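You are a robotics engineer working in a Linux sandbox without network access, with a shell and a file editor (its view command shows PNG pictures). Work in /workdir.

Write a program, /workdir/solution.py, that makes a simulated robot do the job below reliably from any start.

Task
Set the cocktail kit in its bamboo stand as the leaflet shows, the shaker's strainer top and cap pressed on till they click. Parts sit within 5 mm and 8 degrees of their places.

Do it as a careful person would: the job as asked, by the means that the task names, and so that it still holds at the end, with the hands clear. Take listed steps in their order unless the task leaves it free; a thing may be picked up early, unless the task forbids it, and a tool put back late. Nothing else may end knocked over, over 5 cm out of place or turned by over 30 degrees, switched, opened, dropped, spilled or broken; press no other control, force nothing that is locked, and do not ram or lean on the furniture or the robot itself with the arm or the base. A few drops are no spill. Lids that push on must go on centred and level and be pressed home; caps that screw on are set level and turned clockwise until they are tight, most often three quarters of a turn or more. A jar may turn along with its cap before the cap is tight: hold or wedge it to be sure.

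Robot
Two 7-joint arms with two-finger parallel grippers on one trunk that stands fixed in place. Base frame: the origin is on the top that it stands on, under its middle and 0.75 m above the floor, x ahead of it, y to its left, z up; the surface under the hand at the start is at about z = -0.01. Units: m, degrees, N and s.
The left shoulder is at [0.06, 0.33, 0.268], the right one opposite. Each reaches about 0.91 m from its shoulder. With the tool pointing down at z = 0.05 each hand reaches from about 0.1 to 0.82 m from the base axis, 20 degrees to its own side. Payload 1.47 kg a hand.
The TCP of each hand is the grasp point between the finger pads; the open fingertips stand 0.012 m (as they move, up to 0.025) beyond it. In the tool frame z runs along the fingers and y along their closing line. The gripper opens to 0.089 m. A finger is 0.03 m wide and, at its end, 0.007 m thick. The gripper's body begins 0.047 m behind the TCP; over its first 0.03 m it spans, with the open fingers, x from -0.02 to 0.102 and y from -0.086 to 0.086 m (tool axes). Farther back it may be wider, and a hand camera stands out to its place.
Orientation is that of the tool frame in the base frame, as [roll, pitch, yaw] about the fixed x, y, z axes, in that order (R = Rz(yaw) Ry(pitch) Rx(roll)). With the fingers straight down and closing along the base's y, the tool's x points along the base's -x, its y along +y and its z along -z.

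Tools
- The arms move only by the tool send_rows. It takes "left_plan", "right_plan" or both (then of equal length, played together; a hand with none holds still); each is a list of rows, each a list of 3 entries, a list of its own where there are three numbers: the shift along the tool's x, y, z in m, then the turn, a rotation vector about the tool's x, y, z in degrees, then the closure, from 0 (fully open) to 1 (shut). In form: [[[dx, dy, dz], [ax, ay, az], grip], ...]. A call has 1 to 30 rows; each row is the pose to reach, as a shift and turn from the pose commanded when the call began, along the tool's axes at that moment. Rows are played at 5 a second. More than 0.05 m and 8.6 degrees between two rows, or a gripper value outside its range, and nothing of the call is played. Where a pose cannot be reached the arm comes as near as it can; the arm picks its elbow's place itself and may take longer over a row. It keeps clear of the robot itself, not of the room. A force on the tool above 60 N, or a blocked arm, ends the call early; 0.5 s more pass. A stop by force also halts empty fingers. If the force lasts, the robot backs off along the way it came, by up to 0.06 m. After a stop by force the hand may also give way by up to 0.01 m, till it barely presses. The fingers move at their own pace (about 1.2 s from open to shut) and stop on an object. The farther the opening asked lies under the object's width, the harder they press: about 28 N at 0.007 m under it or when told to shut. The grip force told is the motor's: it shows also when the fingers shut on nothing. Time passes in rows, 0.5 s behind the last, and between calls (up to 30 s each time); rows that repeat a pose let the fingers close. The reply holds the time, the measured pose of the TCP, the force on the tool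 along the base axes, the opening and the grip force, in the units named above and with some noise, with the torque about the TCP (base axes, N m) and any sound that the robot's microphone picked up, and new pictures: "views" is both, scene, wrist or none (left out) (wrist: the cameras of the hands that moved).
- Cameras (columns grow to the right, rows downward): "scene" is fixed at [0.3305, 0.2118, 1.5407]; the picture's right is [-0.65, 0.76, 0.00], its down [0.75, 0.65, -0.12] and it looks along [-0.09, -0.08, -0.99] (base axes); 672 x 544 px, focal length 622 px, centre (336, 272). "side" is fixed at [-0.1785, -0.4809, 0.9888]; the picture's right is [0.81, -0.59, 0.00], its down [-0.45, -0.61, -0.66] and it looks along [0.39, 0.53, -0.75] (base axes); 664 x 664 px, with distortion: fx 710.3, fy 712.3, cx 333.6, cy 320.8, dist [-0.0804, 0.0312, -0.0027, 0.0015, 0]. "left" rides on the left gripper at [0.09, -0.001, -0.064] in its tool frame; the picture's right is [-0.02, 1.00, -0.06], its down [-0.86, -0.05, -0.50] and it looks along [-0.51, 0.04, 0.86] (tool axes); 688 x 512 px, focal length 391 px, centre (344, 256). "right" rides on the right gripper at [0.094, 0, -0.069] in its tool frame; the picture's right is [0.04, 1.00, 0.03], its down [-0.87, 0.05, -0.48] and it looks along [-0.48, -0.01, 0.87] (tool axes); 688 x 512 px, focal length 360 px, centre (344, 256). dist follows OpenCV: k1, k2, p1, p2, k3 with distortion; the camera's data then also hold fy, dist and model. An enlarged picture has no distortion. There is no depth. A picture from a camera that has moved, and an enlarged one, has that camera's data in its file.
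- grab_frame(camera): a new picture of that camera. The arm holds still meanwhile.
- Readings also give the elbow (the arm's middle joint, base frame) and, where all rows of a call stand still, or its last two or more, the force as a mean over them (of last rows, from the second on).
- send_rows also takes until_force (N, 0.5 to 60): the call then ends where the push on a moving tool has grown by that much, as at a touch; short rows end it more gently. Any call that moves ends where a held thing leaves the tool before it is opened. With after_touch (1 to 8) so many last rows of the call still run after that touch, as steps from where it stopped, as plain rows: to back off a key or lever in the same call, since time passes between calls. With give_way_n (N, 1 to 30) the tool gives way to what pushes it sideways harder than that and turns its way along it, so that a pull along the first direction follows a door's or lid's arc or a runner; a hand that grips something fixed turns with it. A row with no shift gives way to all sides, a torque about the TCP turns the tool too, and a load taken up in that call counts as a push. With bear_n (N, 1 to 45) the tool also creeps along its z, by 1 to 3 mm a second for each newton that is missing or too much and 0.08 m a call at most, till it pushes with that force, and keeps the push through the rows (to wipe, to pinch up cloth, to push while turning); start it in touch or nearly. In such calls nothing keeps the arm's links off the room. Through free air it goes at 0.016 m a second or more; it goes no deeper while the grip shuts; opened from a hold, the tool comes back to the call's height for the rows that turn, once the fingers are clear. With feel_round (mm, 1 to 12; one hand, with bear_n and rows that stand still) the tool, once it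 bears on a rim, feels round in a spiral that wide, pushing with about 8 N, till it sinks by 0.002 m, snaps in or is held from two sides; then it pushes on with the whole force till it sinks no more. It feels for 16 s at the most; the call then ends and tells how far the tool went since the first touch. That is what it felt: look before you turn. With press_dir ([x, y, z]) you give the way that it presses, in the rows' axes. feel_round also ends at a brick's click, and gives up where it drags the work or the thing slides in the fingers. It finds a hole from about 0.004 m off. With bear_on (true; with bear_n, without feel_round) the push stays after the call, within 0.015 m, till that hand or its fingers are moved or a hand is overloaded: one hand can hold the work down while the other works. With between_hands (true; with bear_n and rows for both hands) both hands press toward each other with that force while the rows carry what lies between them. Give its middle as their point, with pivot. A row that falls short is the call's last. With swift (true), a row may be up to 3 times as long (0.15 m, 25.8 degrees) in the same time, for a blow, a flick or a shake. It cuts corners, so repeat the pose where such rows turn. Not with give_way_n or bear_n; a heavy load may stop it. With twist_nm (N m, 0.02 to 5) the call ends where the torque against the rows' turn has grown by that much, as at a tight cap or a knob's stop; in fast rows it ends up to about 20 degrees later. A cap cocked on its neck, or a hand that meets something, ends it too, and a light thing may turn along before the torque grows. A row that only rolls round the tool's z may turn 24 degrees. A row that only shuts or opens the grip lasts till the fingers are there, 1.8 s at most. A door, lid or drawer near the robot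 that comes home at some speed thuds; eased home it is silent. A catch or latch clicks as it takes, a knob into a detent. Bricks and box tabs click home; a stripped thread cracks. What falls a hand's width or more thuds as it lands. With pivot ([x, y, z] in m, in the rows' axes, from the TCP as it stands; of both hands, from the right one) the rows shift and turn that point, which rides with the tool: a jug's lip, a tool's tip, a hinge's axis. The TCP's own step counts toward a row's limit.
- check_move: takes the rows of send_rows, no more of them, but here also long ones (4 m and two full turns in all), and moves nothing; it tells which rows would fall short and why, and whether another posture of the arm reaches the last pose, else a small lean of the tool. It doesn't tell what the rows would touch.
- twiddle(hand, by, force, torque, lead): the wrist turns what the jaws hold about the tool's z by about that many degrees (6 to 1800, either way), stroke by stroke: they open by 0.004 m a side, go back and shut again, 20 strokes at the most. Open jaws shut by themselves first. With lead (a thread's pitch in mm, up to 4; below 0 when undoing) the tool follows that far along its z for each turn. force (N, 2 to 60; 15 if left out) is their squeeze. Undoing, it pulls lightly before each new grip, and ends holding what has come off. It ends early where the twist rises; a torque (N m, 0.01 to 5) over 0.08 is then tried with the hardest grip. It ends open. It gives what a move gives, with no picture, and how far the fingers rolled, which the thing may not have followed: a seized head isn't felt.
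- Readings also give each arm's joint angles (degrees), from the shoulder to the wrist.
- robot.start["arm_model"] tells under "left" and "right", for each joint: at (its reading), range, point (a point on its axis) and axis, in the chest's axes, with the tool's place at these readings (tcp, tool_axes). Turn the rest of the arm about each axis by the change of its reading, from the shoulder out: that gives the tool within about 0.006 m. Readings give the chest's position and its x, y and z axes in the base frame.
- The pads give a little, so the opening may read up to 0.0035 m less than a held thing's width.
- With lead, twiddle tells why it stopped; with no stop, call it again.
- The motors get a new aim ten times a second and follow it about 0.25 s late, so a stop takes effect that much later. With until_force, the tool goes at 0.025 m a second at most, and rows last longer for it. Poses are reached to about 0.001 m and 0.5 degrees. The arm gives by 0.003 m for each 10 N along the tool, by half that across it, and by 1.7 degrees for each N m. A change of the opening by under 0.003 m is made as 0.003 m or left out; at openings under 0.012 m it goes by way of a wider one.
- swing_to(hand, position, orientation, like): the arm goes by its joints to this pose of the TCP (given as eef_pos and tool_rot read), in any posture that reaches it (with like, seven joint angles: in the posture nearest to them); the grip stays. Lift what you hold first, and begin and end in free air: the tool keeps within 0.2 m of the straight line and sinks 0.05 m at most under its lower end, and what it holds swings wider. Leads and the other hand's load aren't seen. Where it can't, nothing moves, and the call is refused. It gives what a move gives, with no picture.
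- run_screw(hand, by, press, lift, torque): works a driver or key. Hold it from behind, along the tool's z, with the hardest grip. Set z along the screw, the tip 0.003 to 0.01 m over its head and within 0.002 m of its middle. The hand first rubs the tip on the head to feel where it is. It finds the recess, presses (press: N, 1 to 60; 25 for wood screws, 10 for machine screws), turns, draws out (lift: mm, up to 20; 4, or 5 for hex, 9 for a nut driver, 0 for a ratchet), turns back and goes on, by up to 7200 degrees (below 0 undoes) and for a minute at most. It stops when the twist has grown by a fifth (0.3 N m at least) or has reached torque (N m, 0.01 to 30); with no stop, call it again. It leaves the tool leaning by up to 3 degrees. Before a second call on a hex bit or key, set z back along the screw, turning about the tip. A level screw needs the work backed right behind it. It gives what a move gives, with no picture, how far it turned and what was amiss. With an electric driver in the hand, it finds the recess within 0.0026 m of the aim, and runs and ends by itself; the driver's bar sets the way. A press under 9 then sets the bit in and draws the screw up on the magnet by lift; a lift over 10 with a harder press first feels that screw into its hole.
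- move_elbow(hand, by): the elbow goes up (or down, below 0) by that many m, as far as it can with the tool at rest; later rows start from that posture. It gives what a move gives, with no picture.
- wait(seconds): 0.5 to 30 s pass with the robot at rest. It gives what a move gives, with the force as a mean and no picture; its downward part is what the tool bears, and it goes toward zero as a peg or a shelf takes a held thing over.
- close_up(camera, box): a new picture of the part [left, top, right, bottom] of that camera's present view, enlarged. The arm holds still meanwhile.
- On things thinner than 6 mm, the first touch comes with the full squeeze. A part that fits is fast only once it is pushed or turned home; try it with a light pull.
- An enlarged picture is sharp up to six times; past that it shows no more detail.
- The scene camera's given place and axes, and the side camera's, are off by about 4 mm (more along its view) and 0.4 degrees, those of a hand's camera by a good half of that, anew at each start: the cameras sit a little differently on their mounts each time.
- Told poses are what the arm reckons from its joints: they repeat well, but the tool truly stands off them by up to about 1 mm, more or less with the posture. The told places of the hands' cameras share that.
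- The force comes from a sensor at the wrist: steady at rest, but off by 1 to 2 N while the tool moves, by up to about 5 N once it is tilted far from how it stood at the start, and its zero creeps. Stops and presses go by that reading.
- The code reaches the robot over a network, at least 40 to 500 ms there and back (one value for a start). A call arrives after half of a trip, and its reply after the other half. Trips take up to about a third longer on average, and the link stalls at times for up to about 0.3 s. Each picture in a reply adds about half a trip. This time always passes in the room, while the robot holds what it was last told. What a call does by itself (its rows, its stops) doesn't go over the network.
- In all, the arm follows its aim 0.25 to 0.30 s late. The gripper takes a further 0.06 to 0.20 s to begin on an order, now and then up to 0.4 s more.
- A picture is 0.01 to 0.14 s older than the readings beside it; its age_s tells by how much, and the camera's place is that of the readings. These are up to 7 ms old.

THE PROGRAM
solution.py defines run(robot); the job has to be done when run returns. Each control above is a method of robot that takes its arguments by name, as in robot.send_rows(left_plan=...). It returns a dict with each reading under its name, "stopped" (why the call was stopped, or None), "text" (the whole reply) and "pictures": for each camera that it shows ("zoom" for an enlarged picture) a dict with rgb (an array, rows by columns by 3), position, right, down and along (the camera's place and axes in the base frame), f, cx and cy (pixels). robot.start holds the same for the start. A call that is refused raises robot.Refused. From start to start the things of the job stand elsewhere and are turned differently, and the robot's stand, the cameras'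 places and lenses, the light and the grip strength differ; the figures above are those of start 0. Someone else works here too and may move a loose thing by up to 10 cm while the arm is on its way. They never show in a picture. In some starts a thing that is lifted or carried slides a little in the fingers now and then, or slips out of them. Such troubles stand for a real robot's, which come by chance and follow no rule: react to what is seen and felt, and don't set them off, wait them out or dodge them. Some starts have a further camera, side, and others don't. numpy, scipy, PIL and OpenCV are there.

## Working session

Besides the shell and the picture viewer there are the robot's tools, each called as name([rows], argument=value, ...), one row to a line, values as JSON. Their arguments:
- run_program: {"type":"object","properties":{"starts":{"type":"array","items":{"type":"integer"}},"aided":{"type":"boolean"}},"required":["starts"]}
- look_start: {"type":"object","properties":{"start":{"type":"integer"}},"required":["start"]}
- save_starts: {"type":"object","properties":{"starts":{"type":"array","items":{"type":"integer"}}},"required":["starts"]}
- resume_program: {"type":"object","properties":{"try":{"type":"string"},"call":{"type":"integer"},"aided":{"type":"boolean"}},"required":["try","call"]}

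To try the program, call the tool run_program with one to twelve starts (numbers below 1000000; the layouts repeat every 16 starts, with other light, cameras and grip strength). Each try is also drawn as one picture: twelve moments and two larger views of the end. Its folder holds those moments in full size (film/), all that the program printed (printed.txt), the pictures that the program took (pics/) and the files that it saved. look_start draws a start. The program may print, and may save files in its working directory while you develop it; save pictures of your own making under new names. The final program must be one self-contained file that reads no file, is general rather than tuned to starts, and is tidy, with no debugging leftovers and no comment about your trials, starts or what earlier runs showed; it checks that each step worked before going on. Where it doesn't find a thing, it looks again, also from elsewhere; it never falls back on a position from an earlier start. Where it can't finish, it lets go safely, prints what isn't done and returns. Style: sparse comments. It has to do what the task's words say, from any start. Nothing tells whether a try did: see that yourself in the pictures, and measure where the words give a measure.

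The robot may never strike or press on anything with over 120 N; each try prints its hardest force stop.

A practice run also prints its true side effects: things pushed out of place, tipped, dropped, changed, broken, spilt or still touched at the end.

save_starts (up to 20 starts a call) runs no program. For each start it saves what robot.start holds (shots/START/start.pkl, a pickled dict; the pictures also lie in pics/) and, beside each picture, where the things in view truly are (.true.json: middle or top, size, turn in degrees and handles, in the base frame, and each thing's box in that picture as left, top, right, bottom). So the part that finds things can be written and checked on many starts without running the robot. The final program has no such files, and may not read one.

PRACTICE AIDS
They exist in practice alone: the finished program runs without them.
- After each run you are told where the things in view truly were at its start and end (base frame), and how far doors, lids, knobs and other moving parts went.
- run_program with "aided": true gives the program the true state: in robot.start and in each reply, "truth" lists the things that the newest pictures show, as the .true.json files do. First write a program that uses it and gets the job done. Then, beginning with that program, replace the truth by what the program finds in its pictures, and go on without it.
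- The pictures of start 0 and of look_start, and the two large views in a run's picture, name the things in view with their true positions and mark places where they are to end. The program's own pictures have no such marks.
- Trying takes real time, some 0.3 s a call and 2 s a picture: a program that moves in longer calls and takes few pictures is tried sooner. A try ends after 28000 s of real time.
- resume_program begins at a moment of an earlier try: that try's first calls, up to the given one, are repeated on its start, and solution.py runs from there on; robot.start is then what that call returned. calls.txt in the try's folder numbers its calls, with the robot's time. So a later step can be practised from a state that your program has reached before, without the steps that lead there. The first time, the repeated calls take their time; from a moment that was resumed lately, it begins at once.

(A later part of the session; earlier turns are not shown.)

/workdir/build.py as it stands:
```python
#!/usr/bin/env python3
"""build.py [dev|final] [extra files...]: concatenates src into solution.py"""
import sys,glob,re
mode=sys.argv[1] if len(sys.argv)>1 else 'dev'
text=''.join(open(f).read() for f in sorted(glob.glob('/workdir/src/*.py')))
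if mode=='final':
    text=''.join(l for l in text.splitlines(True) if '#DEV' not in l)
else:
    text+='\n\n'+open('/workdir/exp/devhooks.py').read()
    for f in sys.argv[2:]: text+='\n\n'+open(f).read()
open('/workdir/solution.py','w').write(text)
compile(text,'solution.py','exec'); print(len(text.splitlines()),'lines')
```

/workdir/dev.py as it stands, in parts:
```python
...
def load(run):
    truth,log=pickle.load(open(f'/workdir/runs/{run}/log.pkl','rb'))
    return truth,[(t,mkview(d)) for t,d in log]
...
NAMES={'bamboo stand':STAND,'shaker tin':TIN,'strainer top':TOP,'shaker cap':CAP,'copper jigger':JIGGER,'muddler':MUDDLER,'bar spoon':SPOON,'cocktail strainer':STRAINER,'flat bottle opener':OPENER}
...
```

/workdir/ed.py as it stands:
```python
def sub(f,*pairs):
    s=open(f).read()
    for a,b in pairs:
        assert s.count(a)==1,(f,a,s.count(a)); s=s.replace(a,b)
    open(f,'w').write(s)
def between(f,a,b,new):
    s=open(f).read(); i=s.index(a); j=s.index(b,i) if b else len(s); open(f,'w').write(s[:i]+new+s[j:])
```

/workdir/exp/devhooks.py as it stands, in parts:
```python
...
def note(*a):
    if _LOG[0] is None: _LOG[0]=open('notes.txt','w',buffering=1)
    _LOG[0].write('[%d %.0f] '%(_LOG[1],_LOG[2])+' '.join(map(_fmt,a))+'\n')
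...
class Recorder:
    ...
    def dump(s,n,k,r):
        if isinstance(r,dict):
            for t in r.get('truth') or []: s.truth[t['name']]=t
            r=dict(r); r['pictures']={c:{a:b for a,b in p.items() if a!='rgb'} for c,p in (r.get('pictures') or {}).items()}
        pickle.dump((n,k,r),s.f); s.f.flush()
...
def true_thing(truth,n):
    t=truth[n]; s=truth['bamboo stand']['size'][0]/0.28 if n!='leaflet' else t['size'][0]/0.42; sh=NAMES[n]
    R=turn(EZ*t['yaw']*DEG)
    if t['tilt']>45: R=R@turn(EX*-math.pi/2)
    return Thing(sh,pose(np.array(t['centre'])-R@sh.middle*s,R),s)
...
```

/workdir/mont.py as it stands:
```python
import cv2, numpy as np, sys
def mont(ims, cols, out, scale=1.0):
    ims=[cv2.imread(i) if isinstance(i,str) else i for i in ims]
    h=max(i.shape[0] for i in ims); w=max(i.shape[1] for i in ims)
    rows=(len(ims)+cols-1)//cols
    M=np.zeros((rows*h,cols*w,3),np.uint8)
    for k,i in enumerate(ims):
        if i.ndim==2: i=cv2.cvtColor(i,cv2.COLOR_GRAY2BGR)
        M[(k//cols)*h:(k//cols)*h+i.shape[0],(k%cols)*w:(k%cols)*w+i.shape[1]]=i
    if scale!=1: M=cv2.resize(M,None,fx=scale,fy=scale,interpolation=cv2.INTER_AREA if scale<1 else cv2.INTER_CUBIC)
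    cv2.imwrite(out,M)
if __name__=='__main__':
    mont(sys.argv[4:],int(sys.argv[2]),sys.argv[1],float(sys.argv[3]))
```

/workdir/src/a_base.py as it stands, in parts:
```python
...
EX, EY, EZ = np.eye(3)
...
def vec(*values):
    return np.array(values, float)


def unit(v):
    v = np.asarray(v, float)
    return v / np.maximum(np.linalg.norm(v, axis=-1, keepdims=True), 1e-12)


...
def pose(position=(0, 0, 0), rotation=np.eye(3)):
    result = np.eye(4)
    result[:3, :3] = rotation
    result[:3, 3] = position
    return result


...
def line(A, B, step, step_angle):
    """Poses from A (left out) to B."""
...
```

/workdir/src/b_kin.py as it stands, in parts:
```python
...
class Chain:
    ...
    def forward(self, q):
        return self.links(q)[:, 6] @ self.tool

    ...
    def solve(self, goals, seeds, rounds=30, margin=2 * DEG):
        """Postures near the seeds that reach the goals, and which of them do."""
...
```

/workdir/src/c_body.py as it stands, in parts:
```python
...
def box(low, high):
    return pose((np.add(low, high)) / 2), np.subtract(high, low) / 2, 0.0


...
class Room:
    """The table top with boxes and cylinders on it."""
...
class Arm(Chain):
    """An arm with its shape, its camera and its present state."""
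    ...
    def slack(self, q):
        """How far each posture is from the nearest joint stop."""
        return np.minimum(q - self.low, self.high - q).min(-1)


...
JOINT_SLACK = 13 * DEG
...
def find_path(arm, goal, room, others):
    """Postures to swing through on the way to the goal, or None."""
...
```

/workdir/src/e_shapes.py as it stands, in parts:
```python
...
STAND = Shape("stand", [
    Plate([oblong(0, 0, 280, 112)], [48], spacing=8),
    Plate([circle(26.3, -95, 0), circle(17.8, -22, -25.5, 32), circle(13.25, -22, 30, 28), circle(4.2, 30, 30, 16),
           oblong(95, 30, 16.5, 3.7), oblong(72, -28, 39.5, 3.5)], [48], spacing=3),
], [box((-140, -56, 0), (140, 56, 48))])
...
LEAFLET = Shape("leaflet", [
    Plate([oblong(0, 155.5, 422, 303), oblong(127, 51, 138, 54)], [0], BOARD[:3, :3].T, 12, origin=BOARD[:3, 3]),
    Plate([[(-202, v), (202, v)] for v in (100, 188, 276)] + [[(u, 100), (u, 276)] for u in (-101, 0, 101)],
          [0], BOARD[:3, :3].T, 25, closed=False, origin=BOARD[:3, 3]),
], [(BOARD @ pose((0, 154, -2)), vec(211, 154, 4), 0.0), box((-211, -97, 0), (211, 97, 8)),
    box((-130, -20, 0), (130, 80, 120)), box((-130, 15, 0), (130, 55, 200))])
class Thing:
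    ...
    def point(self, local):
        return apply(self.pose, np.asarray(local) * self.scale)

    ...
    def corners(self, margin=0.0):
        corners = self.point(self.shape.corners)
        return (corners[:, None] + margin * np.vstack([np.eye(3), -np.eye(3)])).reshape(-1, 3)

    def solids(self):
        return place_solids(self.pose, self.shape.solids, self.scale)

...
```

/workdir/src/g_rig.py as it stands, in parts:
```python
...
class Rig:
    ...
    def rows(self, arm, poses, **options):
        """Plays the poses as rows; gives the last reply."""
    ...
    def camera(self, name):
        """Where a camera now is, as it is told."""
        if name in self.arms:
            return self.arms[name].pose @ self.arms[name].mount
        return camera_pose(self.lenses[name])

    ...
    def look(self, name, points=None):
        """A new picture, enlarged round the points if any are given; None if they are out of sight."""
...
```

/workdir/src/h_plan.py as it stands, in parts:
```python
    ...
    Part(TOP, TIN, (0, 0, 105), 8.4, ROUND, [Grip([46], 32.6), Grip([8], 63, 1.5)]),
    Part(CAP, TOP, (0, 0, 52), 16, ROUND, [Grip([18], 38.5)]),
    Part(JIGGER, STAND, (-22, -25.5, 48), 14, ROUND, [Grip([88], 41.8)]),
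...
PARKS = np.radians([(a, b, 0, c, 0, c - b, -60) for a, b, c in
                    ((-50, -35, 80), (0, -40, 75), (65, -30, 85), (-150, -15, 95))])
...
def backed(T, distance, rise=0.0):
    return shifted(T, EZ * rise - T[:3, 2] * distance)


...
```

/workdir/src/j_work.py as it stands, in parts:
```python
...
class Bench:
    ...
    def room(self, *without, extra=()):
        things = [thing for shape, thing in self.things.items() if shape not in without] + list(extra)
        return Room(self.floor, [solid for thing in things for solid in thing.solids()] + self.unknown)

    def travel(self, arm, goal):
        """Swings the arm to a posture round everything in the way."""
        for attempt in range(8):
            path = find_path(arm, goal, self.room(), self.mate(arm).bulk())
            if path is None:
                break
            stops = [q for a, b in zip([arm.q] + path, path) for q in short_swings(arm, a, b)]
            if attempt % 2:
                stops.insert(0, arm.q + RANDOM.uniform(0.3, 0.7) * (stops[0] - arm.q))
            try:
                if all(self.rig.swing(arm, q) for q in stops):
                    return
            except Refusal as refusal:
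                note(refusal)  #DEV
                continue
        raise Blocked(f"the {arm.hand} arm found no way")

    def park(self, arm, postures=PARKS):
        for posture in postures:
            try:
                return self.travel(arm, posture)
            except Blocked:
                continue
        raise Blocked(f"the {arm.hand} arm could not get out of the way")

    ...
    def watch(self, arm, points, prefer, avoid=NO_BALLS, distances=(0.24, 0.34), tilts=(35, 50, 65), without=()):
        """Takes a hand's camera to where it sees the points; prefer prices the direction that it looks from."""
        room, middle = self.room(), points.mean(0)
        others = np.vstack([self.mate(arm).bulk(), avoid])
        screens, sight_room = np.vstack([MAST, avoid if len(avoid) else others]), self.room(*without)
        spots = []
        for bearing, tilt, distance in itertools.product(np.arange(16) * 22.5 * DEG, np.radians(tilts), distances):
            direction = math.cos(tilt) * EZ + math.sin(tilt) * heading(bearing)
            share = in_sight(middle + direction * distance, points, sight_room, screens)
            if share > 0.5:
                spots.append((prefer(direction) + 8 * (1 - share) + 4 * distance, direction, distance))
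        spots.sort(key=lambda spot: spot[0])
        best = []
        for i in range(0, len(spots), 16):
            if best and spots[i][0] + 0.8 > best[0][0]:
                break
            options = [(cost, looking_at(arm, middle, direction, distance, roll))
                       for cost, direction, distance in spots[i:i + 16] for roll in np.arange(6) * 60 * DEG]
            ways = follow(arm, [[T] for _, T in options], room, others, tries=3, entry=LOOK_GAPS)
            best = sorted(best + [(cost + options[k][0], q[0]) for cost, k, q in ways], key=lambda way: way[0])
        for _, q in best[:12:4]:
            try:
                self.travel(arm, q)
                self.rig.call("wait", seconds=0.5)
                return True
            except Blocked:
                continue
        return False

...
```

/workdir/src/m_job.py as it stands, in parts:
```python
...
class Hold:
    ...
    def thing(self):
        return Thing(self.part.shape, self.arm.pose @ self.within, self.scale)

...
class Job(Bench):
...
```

View /workdir/runs/009_start13/film.png

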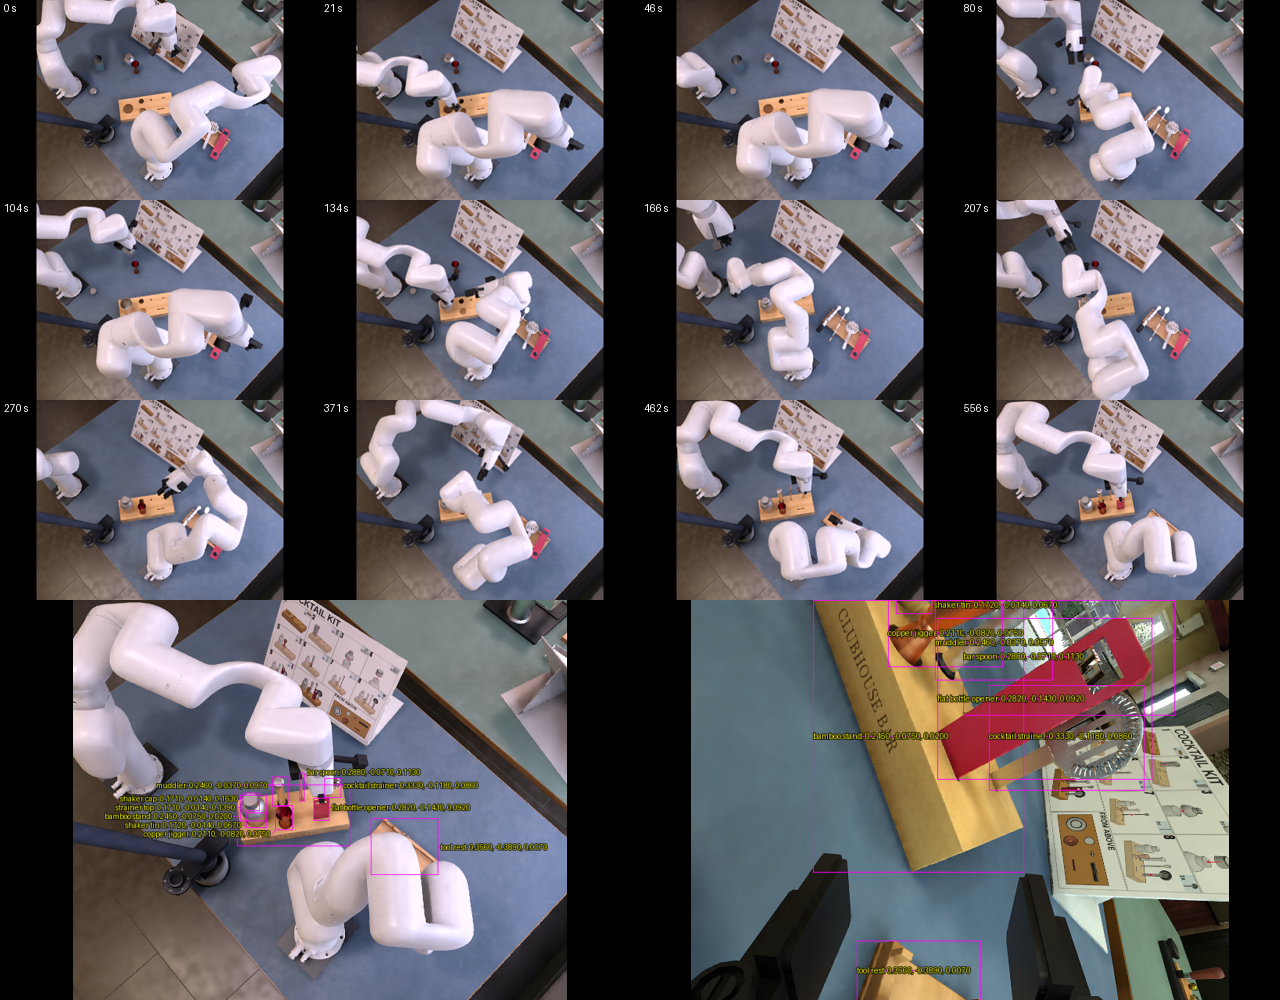

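```bash
cd /workdir
awk '/take shaker cap/{p=1} p' runs/009_start5/notes.txt | grep -v -e anchor -e pressed | cut -c1-170; echo ==15; tail -8 runs/009_start15/notes.txt | head -3; grep -A4 'take strainer top' runs/009_start15/notes.txt
```

```text
[92 144] take shaker cap right h19 w39.9 a15- pad(0,14) None
[98 154]   before grasp 0.7409 1 [-0.05  1.04 -0.19]
[100 156]   before grasp 0.7273 1 [-0.18 -0.03  0.19]
[102 161]   width 0.04 0.03995
[109 171]   base [0.84 0.87] [-0.02  0.05  0.47  0.35 -0.27]
[109 171]   in hand [0.77 0.85] [-0.46 -0.1  -0.06  1.13  0.06]
[109 171]   miss [-0.76 -0.   -0.5 ] 2.357
[112 174]   base [0.87 0.93] [ 0.3  -0.02  0.22  0.08  0.49]
[112 174]   in hand [0.76 0.77] [-0.27 -0.06 -0.32  0.27 -0.23]
[112 174]   miss [-0.45 -0.43 -0.11] 0.5814
[112 174]   offset [ 0.13 -1.29  0.  ]
[113 177]   first [-0.05 -1.03 -4.01] [-0.3  0.2  0.4]
[114 180]     ! send_rows stopped in row 7 (right hand): the force on the tool changed by as much as was asked; the commanded pose now l 
[114 180]   sunk [  0.39  -0.53 -13.22] [-0.4  0.3  1.1]
[118 183]   check [0.74 0.76] [ -0.01  -1.   -13.65] [   0.61    1.94 -135.15] TRUE [-95.37   1.48 141.44] yaw 112 tilt 0
[124 194]     ! send_rows  heard: snap
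[125 195]     ! send_rows stopped in row 4 (right hand): the held thing left the tool; the commanded pose is now the measured one 
[128 196]   check [0.74 0.77] [ -0.68   1.36 -14.4 ] [   0.92    2.06 -135.15] TRUE [-95.3   -0.44 140.48] yaw 112 tilt 0
[128 196] direct 1.338
[128 196] take jigger left h91 w43.4 a0+ pad(0,18) None
[134 207]   before grasp 0.7965 1 [ 0.14 -0.05 -0.07]
[136 208]   before grasp 0.7473 1 [ 0.2   0.22 -0.65]
[138 214]   width 0.0421 0.04337
[147 228]   in hand [0.73 0.78] [ 0.57  0.07  0.32  0.03 -0.25]
[147 228]   miss [1.17 0.59 0.02] 0.3283
[150 230]   in hand [0.74 0.82] [-0.07 -0.52 -0.27 -0.19  0.03]
[150 230]   miss [-0.07  0.16  0.14] 0.268
[150 230]   offset [ 0.78 -1.04  0.  ]
[151 234]   first [ 0.57 -0.71 -4.66] [ 0.2 -0.4 -0.6]
[152 236]     ! send_rows stopped in row 7 (left hand): the force on the tool changed by as much as was asked; the commanded pose now li 
[152 236]   sunk [  0.24  -0.31 -13.17] [-0.1  0.3  0.3]
[156 240]   check [0.78 0.79] [  0.66  -0.73 -13.35] [ 0.1  -0.02 22.64] TRUE [-21.21 -26.74  53.88] yaw 67 tilt 0
[156 240] direct 1.339
[156 240] take muddler right h109 w19.7 a45+ pad(-2,14) None
[162 252]   before grasp 0.713 1 [-0.99  0.6  -0.16]
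[164 254]   before grasp 0.8277 0.8473 [ 1.06 -0.59  0.18]
[166 259]   width 0.0196 0.01971
[177 282]   in hand [0.72 0.87] [ 0.24  0.58 -0.03  0.    0.17]
[177 282]   miss [ 0.67 -0.59 -1.04] 0.2744
[180 284]   in hand [0.62 0.85] [-0.3  -0.54  0.15 -0.   -0.06]
[180 284]   miss [0.25 0.48 0.76] 0.2645
[180 284]   offset [-0.72  1.08  0.  ]
[181 288]   first [-0.35  0.45 -3.44] [-0.4 -0.6  0.4]
[182 292]     ! send_rows stopped in row 17 (right hand): the force on the tool changed by as much as was asked; the commanded pose now  
[182 292]   sunk [ -0.57   0.54 -37.61] [-0.6 -0.3  1.3]
[186 296]   check [0.65 0.65] [ -0.7    0.13 -37.81] [  -0.25   -0.19 -157.66] TRUE [-22.23  30.03  76.01] yaw -151 tilt 0
[186 296] direct 2.64
[186 296] take bar spoon right h122 w5.4 a30+ pad(-9,6) None
[199 326]   before grasp 0.57 0.8609 [-0.77 -0.59 -0.27]
[201 328]   before grasp 0.6072 0.7808 [ 2.81 -0.6   0.41]
[203 333]   width 0.0055 0.005395
[209 347] swing_to was refused: it found no way there; nothing moved
[216 357]   in hand [0.64 0.76] [ 0.31  1.43 -0.06  0.04 -0.05]
[216 357]   miss [-0.28  0.24 -2.6 ] 0.2689
[219 360]   in hand [0.56 0.76] [-0.06 -0.34  0.28 -0.   -0.01]
[219 360]   miss [-0.52 -0.78  0.52] 0.2667
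[219 360]   offset [ 1.1 -0.7  0. ]
[220 363]   first [ 0.58 -0.5  -3.94] [ 0.3 -0.3 -0.4]
[221 367]     ! send_rows stopped in row 17 (right hand): the force on the tool changed by as much as was asked; the commanded pose now  
[221 367]   sunk [  0.38  -0.78 -37.92] [ 0.4 -0.5  0.8]
[225 371]   check [0.51 0.69] [ -0.13   0.08 -38.66] [-0.26  0.26  7.61] TRUE [30.73 29.96 91.41] yaw 22 tilt 0
[230 382]   pinch 0.0055 [ 0.1 -0.1  0.9]
[232 382]   check [0.46 0.5 ] [ -0.61   0.43 -41.71] [0.74 0.54 8.07] TRUE [30.79 28.03 91.41] yaw 0 tilt 1
[236 386]   check [0.52 0.58] [ -1.28   2.15 -40.42] [3.02 0.3  0.86] TRUE [29.9  26.08 91.41] yaw 0 tilt 2
[236 386] direct inf
[236 386] handover 1.892
[236 386] take cocktail strainer left h77 w15.6 a90+ pad(0,9) h129 w13.0 a0+ pad(0,-8)
[250 419]   before grasp 0.7788 1 [ 1.11 -0.35 -0.31]
[252 421]   before grasp 0.8292 0.7973 [-0.22 -0.24 -0.22]
[254 427]   width 0.0156 0.01556
[262 440]   in hand [0.77 0.73] [ 0.09  0.22 -0.1  -0.2   0.15  0.38]
[265 447]   width 0.0113 0.01297
[279 474]   in hand [0.73 0.68] [-0.    0.31  0.83  0.3  -0.14  0.09]
[279 474]   miss [ 0.87  0.07 -1.32] 0.5898
[282 476]   in hand [0.74 0.68] [-0.05 -0.11 -0.46 -0.08 -0.08 -0.23]
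[282 476]   miss [-0.04 -0.05 -0.35] 0.4946
[282 476]   offset [0.27 1.27 0.  ]
[283 479]     ! send_rows stopped in row 7 (right hand): the force on the tool changed by as much as was asked; the commanded pose now l 
[283 479]   first [-0.11  1.03  1.36] [-0.4 -0.4  0.6]
[284 485]   stirred [1.51 1.76 1.16] [-1.1 -0.6  3.7]
[285 486]     ! send_rows stopped in row 4 (right hand): the force on the tool changed by as much as was asked; the commanded pose now l 
[285 486]   felt [1.15 1.73 1.28] [-0.2 -0.6  1.2]
[287 490]     ! send_rows stopped in row 9 (right hand): the force on the tool changed by as much as was asked; the commanded pose now l 
[287 490]   second [ 0.32 -0.11  1.08] [-0.2 -0.5  0.6]
[288 491]     ! send_rows stopped in row 3 (right hand): the force on the tool changed by as much as was asked; the commanded pose now l 
[288 491]   sunk [ 0.32 -0.49  0.94] [-0.1 -0.5  0.6]
[292 495]   check [0.06 0.34] [ 0.69  0.72 -0.27] [ 1.14 -0.9   2.72] TRUE [ 98.19 -82.26   8.66] yaw -4 tilt 113
[292 495] direct 4.526
[292 495] take bottle opener right h73 w39.4 a30+ pad(-8,7) None
[299 514]   before grasp 0.9303 0.7895 [-0.18 -0.06 -0.34]
[301 516]   before grasp 0.9387 0.6519 [ 0.03 -0.06 -0.39]
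[303 521]   width 0.0396 0.03943
[312 541] swing_to was refused: it found no way there; nothing moved
[313 541] swing_to was refused: it found no way there; nothing moved
[320 552]   in hand [0.89 0.67] [-1.47 -0.54  0.28  1.    0.03  0.71]
[320 552]   miss [-0.02 -0.41  1.99] 2.174
[323 554]   in hand [0.82 0.67] [ 0.5  -0.12 -0.04  0.02 -0.01  1.26]
[323 554]   miss [ 0.3  -0.52 -0.38] 1.745
[323 554]   offset [-0.37 -1.24  0.  ]
[324 558]     ! send_rows stopped in row 7 (right hand): the force on the tool changed by as much as was asked; the commanded pose now l 
[324 558]   first [-1.2  -1.5   1.12] [ 0.1 -0.7  0.2]
[325 563]   stirred [ 0.79 -0.21  1.02] [-0.6 -1.1  3.6]
[326 565]     ! send_rows stopped in row 4 (right hand): the force on the tool changed by as much as was asked; the commanded pose now l 
[326 565]   felt [ 0.15 -0.94  1.12] [0.1 0.1 0.8]
[328 568]     ! send_rows stopped in row 9 (right hand): the force on the tool changed by as much as was asked; the commanded pose now l 
[328 568]   second [-0.13  0.45  1.02] [ 0.3 -0.3  0. ]
[329 570]     ! send_rows stopped in row 3 (right hand): the force on the tool changed by as much as was asked; the commanded pose now l 
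[329 570]   sunk [-0.51  0.57  1.05] [ 0.2 -0.5  0.1]
[333 573]   check [0.29 0.56] [-2.31  0.88 -0.95] [1.21 2.5  1.63] TRUE [ 69.92 -44.73 105.84] yaw -2 tilt 16
==15
                  ~~~~~~~~^^^
  File "solution.py", line 1467, in take
    self.grip(arm, grasp)
[51 83] take strainer top left h48 w34.3 a0+ pad(0,10) None
[57 94]   before grasp 0.6985 1 [-0.88 -0.24  0.84]
[59 96]   before grasp 0.0424 1 [ 0.06 -1.26  0.01]
[61 101]   width 0.022 0.03431
[61 101] Traceback (most recent call last):
```

```bash
cd /workdir
cat > /tmp/a.py <<'E'
from dev import *
for n in range(16):
    st=pickle.load(open(f'shots/{n}/start.pkl','rb'))
    T={}
    for f in glob.glob(f'shots/{n}/pics/*.true.json'):
        d=json.load(open(f)); 
        for t in (d if isinstance(d,list) else d.get('things',d)): T[t['name']]=t
    l=T.get('leaflet'); r=T.get('tool rest'); sc=st['pictures']['scene']
    print(n,np.round(st['left_eef_pos'],2),np.round(st['right_eef_pos'],2),'leaf',l and (l['centre'],l['yaw'],l['foot_top_z'][1]),'cam',np.round(sc['position'],2),round(sc['f']),'side' in st['pictures'],set(T)-set(NAMES))
a=Arm(st,'right')
for p in PARKS: print(a.forward(p)[0][:3,3], (a.forward(p)[0]@a.mount)[:3,2])
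E
./py /tmp/a.py; python3 mont.py v/all.png 4 0.55 $(for n in $(seq 0 15); do echo shots/$n/pics/000_scene.png; done)
```

```text
0 [0.37 0.13 0.32] [ 0.4  -0.23  0.31] leaf ([0.555, 0.395, 0.127], -83.0, 0.264) cam [0.33 0.21 1.54] 622 True set()
1 [0.37 0.14 0.33] [ 0.44 -0.15  0.27] leaf ([0.568, 0.448, 0.127], -96.0, 0.26) cam [ 0.01 -0.01  1.15] 654 True set()
2 [0.39 0.24 0.31] [ 0.45 -0.1   0.27] leaf ([0.58, 0.261, 0.132], -84.0, 0.266) cam [-0.09  0.14  1.09] 613 True set()
3 [0.36 0.15 0.35] [ 0.45 -0.29  0.26] leaf ([0.324, -0.575, 0.142], 134.0, 0.284) cam [0.7  0.21 1.11] 614 True set()
4 [0.42 0.2  0.32] [ 0.38 -0.1   0.33] leaf ([0.628, 0.29, 0.14], -96.0, 0.28) cam [-0.25  0.06  1.42] 747 True set()
5 [0.33 0.21 0.36] [ 0.38 -0.07  0.31] leaf None cam [0.18 0.11 1.2 ] 512 True set()
6 [0.38 0.1  0.29] [ 0.42 -0.2   0.29] leaf ([0.596, 0.251, 0.131], -94.0, 0.27) cam [-0.16 -0.11  1.08] 699 True set()
7 [0.38 0.11 0.3 ] [ 0.39 -0.26  0.3 ] leaf ([0.624, 0.232, 0.131], -91.0, 0.267) cam [0.05 0.04 1.1 ] 621 True set()
8 [ 0.45 -0.09  0.28] [ 0.33 -0.51  0.26] leaf ([0.51, 0.12, 0.135], -85.0, 0.278) cam [-0.08 -0.11  1.15] 675 True set()
9 [0.37 0.11 0.32] [ 0.37 -0.27  0.32] leaf ([0.634, 0.233, 0.124], -93.0, 0.253) cam [0.12 0.28 1.46] 747 True set()
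10 [0.41 0.22 0.3 ] [ 0.38 -0.09  0.36] leaf ([0.531, 0.441, 0.128], -79.0, 0.266) cam [ 0.03 -0.2   1.11] 548 True set()
11 [0.37 0.13 0.3 ] [ 0.43 -0.16  0.25] leaf ([0.582, 0.274, 0.132], -87.0, 0.269) cam [-0.16 -0.09  1.12] 677 True set()
12 [0.37 0.52 0.35] [0.46 0.03 0.31] leaf ([0.574, 0.487, 0.123], -89.0, 0.253) cam [-0.   -0.06  1.1 ] 555 True set()
13 [ 0.46 -0.02  0.28] [ 0.49 -0.44  0.33] leaf ([0.621, 0.112, 0.121], -88.0, 0.245) cam [-0.07 -0.46  1.4 ] 747 True set()
14 [0.45 0.11 0.28] [ 0.39 -0.24  0.32] leaf ([0.426, -0.556, 0.116], 142.0, 0.24) cam [ 0.78 -0.16  1.11] 533 True set()
15 [0.38 0.27 0.32] [ 0.38 -0.09  0.35] leaf ([0.626, 0.281, 0.117], -96.0, 0.244) cam [ 0.08 -0.09  1.08] 699 True set()
[ 0.2002 -0.4971  0.629 ] [-0.3174 -0.2849 -0.9045]
[ 0.234  -0.33    0.6753] [ 0.171  -0.4263 -0.8883]
[ 0.1668 -0.101   0.5779] [ 0.3259 -0.3098 -0.8932]
[-0.2264 -0.4953  0.444 ] [ 0.1679  0.5891 -0.7904]
```

View /workdir/v/all.png

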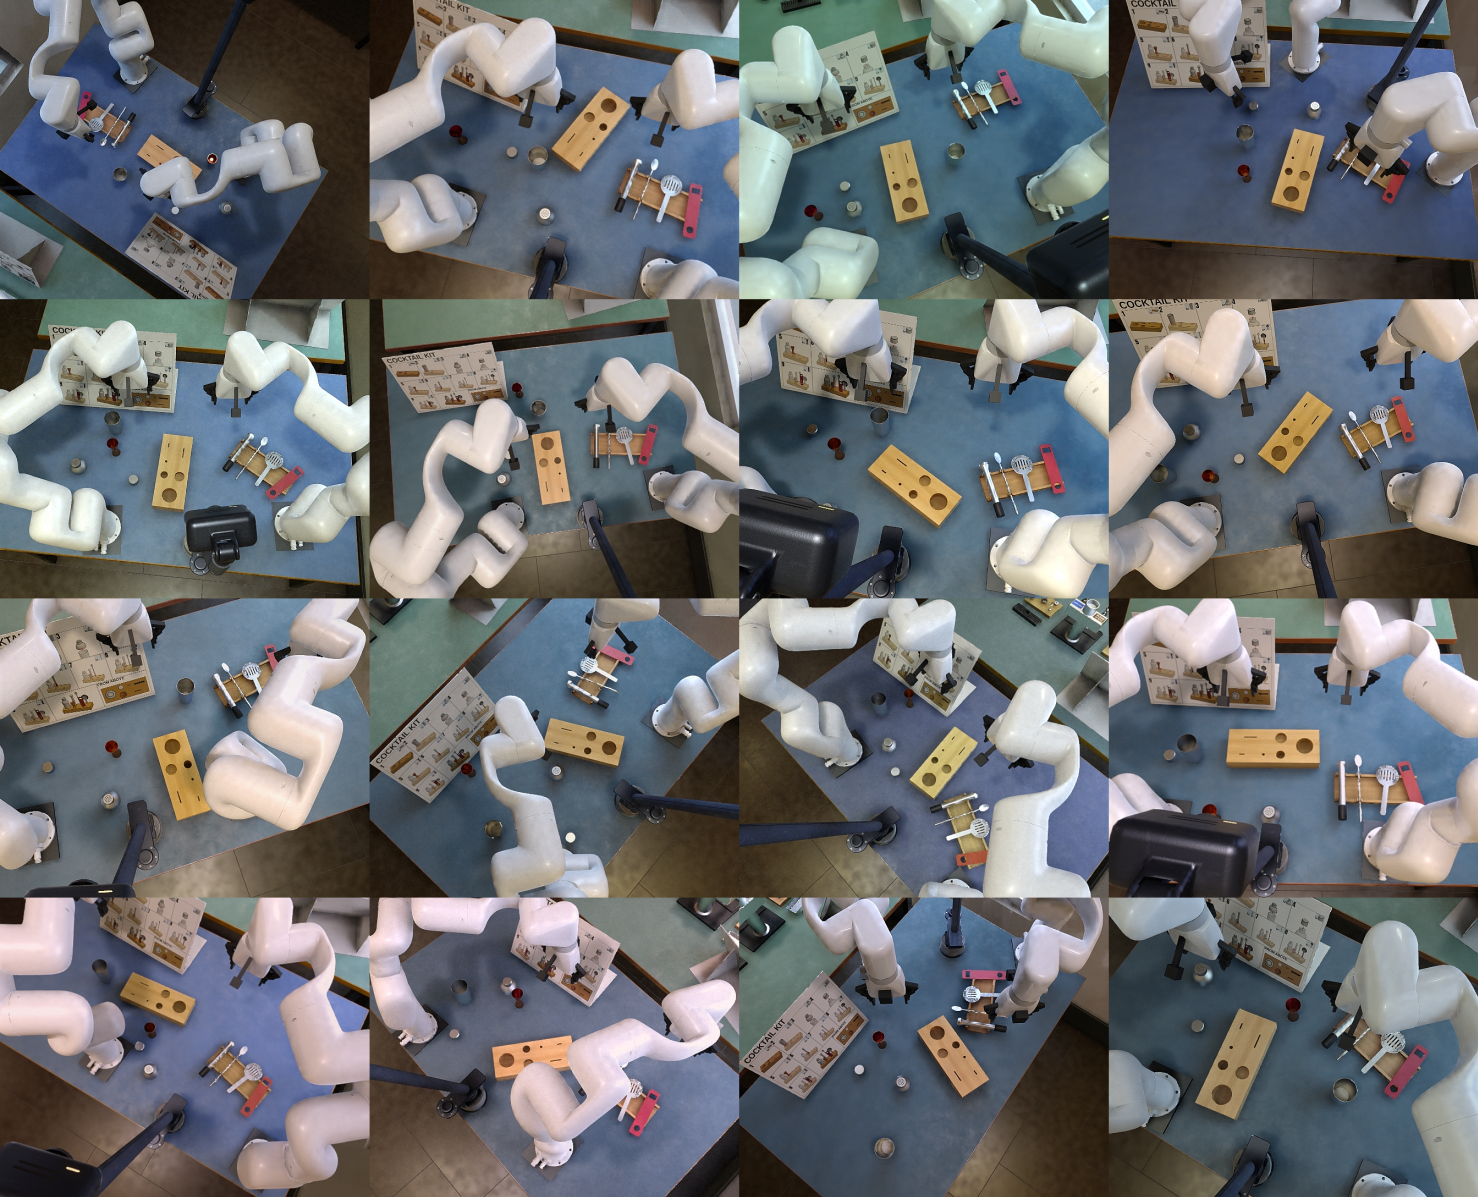

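```bash
cd /workdir && cat > /tmp/p.py <<'E'
from ed import *
sub('src/j_work.py',('''        return Room(self.floor, [solid for thing in things for solid in thing.solids()] + self.unknown)
''','''        return Room(self.floor, [solid for thing in things for solid in thing.solids()])

    def obstacles(self):
        return Room(self.floor, [solid for thing in self.things.values() for solid in thing.solids()] + self.unknown)

    def rise(self, arm, height):
        """Lifts a hand straight up by as much of the height as its joints allow."""
        q, poses = arm.q, []
        for T in line(arm.aim, backed(arm.aim, 0, height), 0.02, 1):
            (q,), (reached,) = arm.solve(T, q)
            if not reached or arm.slack(q) < min(JOINT_SLACK, arm.slack(arm.q)):
                break
            poses.append(T)
        if poses:
            self.rig.rows(arm, poses)
'''),('find_path(arm, goal, self.room(), self','find_path(arm, goal, self.obstacles(), self'),
('room, middle = self.room(), points.mean(0)','room, middle = self.obstacles(), points.mean(0)'))
sub('src/h_plan.py',('(0, 0, 52), 16,','(0, 0, 52), 14,'))
E
./py /tmp/p.py
cat > exp/e4.py <<'E'
def run(robot):
    robot=Recorder(robot); job=Job(robot); log=[]
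    def add(t,v):
        if v is not None: log.append((t,dict(v.__dict__)))
    job.unknown=[box((0.25,-1,0),(1.5,1,0.31)),box((-0.5,-1,0),(0.25,1,0.12))]
    for a in job.arms.values(): job.rise(a,0.44-a.aim[2,3]); note('risen',a.pose[2,3])
    for a in job.arms.values(): job.park(a)
    for c in job.rig.lenses: add('first',job.rig.look(c))
    for a in job.arms.values():
        s=np.sign(a.base[1])
        for x,y in ((0.25,0.35),(0.65,0.25),(0.3,0.0)):
            ok=job.watch(a,vec(x,y*s,0.02)+0.08*np.array([EX,EY,-EX,-EY]),lambda d:-8*d[2],distances=(0.55,),tilts=(8,20,30))
            note('watch',a.hand,x,y,ok,job.rig.camera(a.hand)[:3,3])
            add('over',job.rig.look(a.hand))
            if y==0: add('second',job.rig.look('scene'))
        job.park(a)
    job.things={NAMES[n]:true_thing(robot.truth,n) for n in robot.truth if n in NAMES}
    job.floor=job.things[STAND].pose[2,3]; job.unknown=[]
    stand=job.things[STAND]; add('cal',job.rig.look('scene',stand.corners(0.02)))
    for a in job.arms.values():
        used=[]
        for k in range(2):
            if job.watch(a,stand.point(np.array([(x,y,0.05) for x in (-.12,0,.12) for y in (-.04,.04)])),lambda d:sum(4*(d@u) for u in used),distances=(0.28,0.36),tilts=(20,35)):
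                v=job.rig.look(a.hand,stand.corners(0.01)); add('cal',v); used.append(unit(v.eye-stand.middle))
        job.park(a)
    if LEAFLET in job.things: add('leaflet',job.rig.look('scene',job.things[LEAFLET].corners()[:48]))
    pickle.dump((robot.truth,log),open('log.pkl','wb'))
E
python3 build.py dev exp/e4.py
```

```text
1700 lines
```

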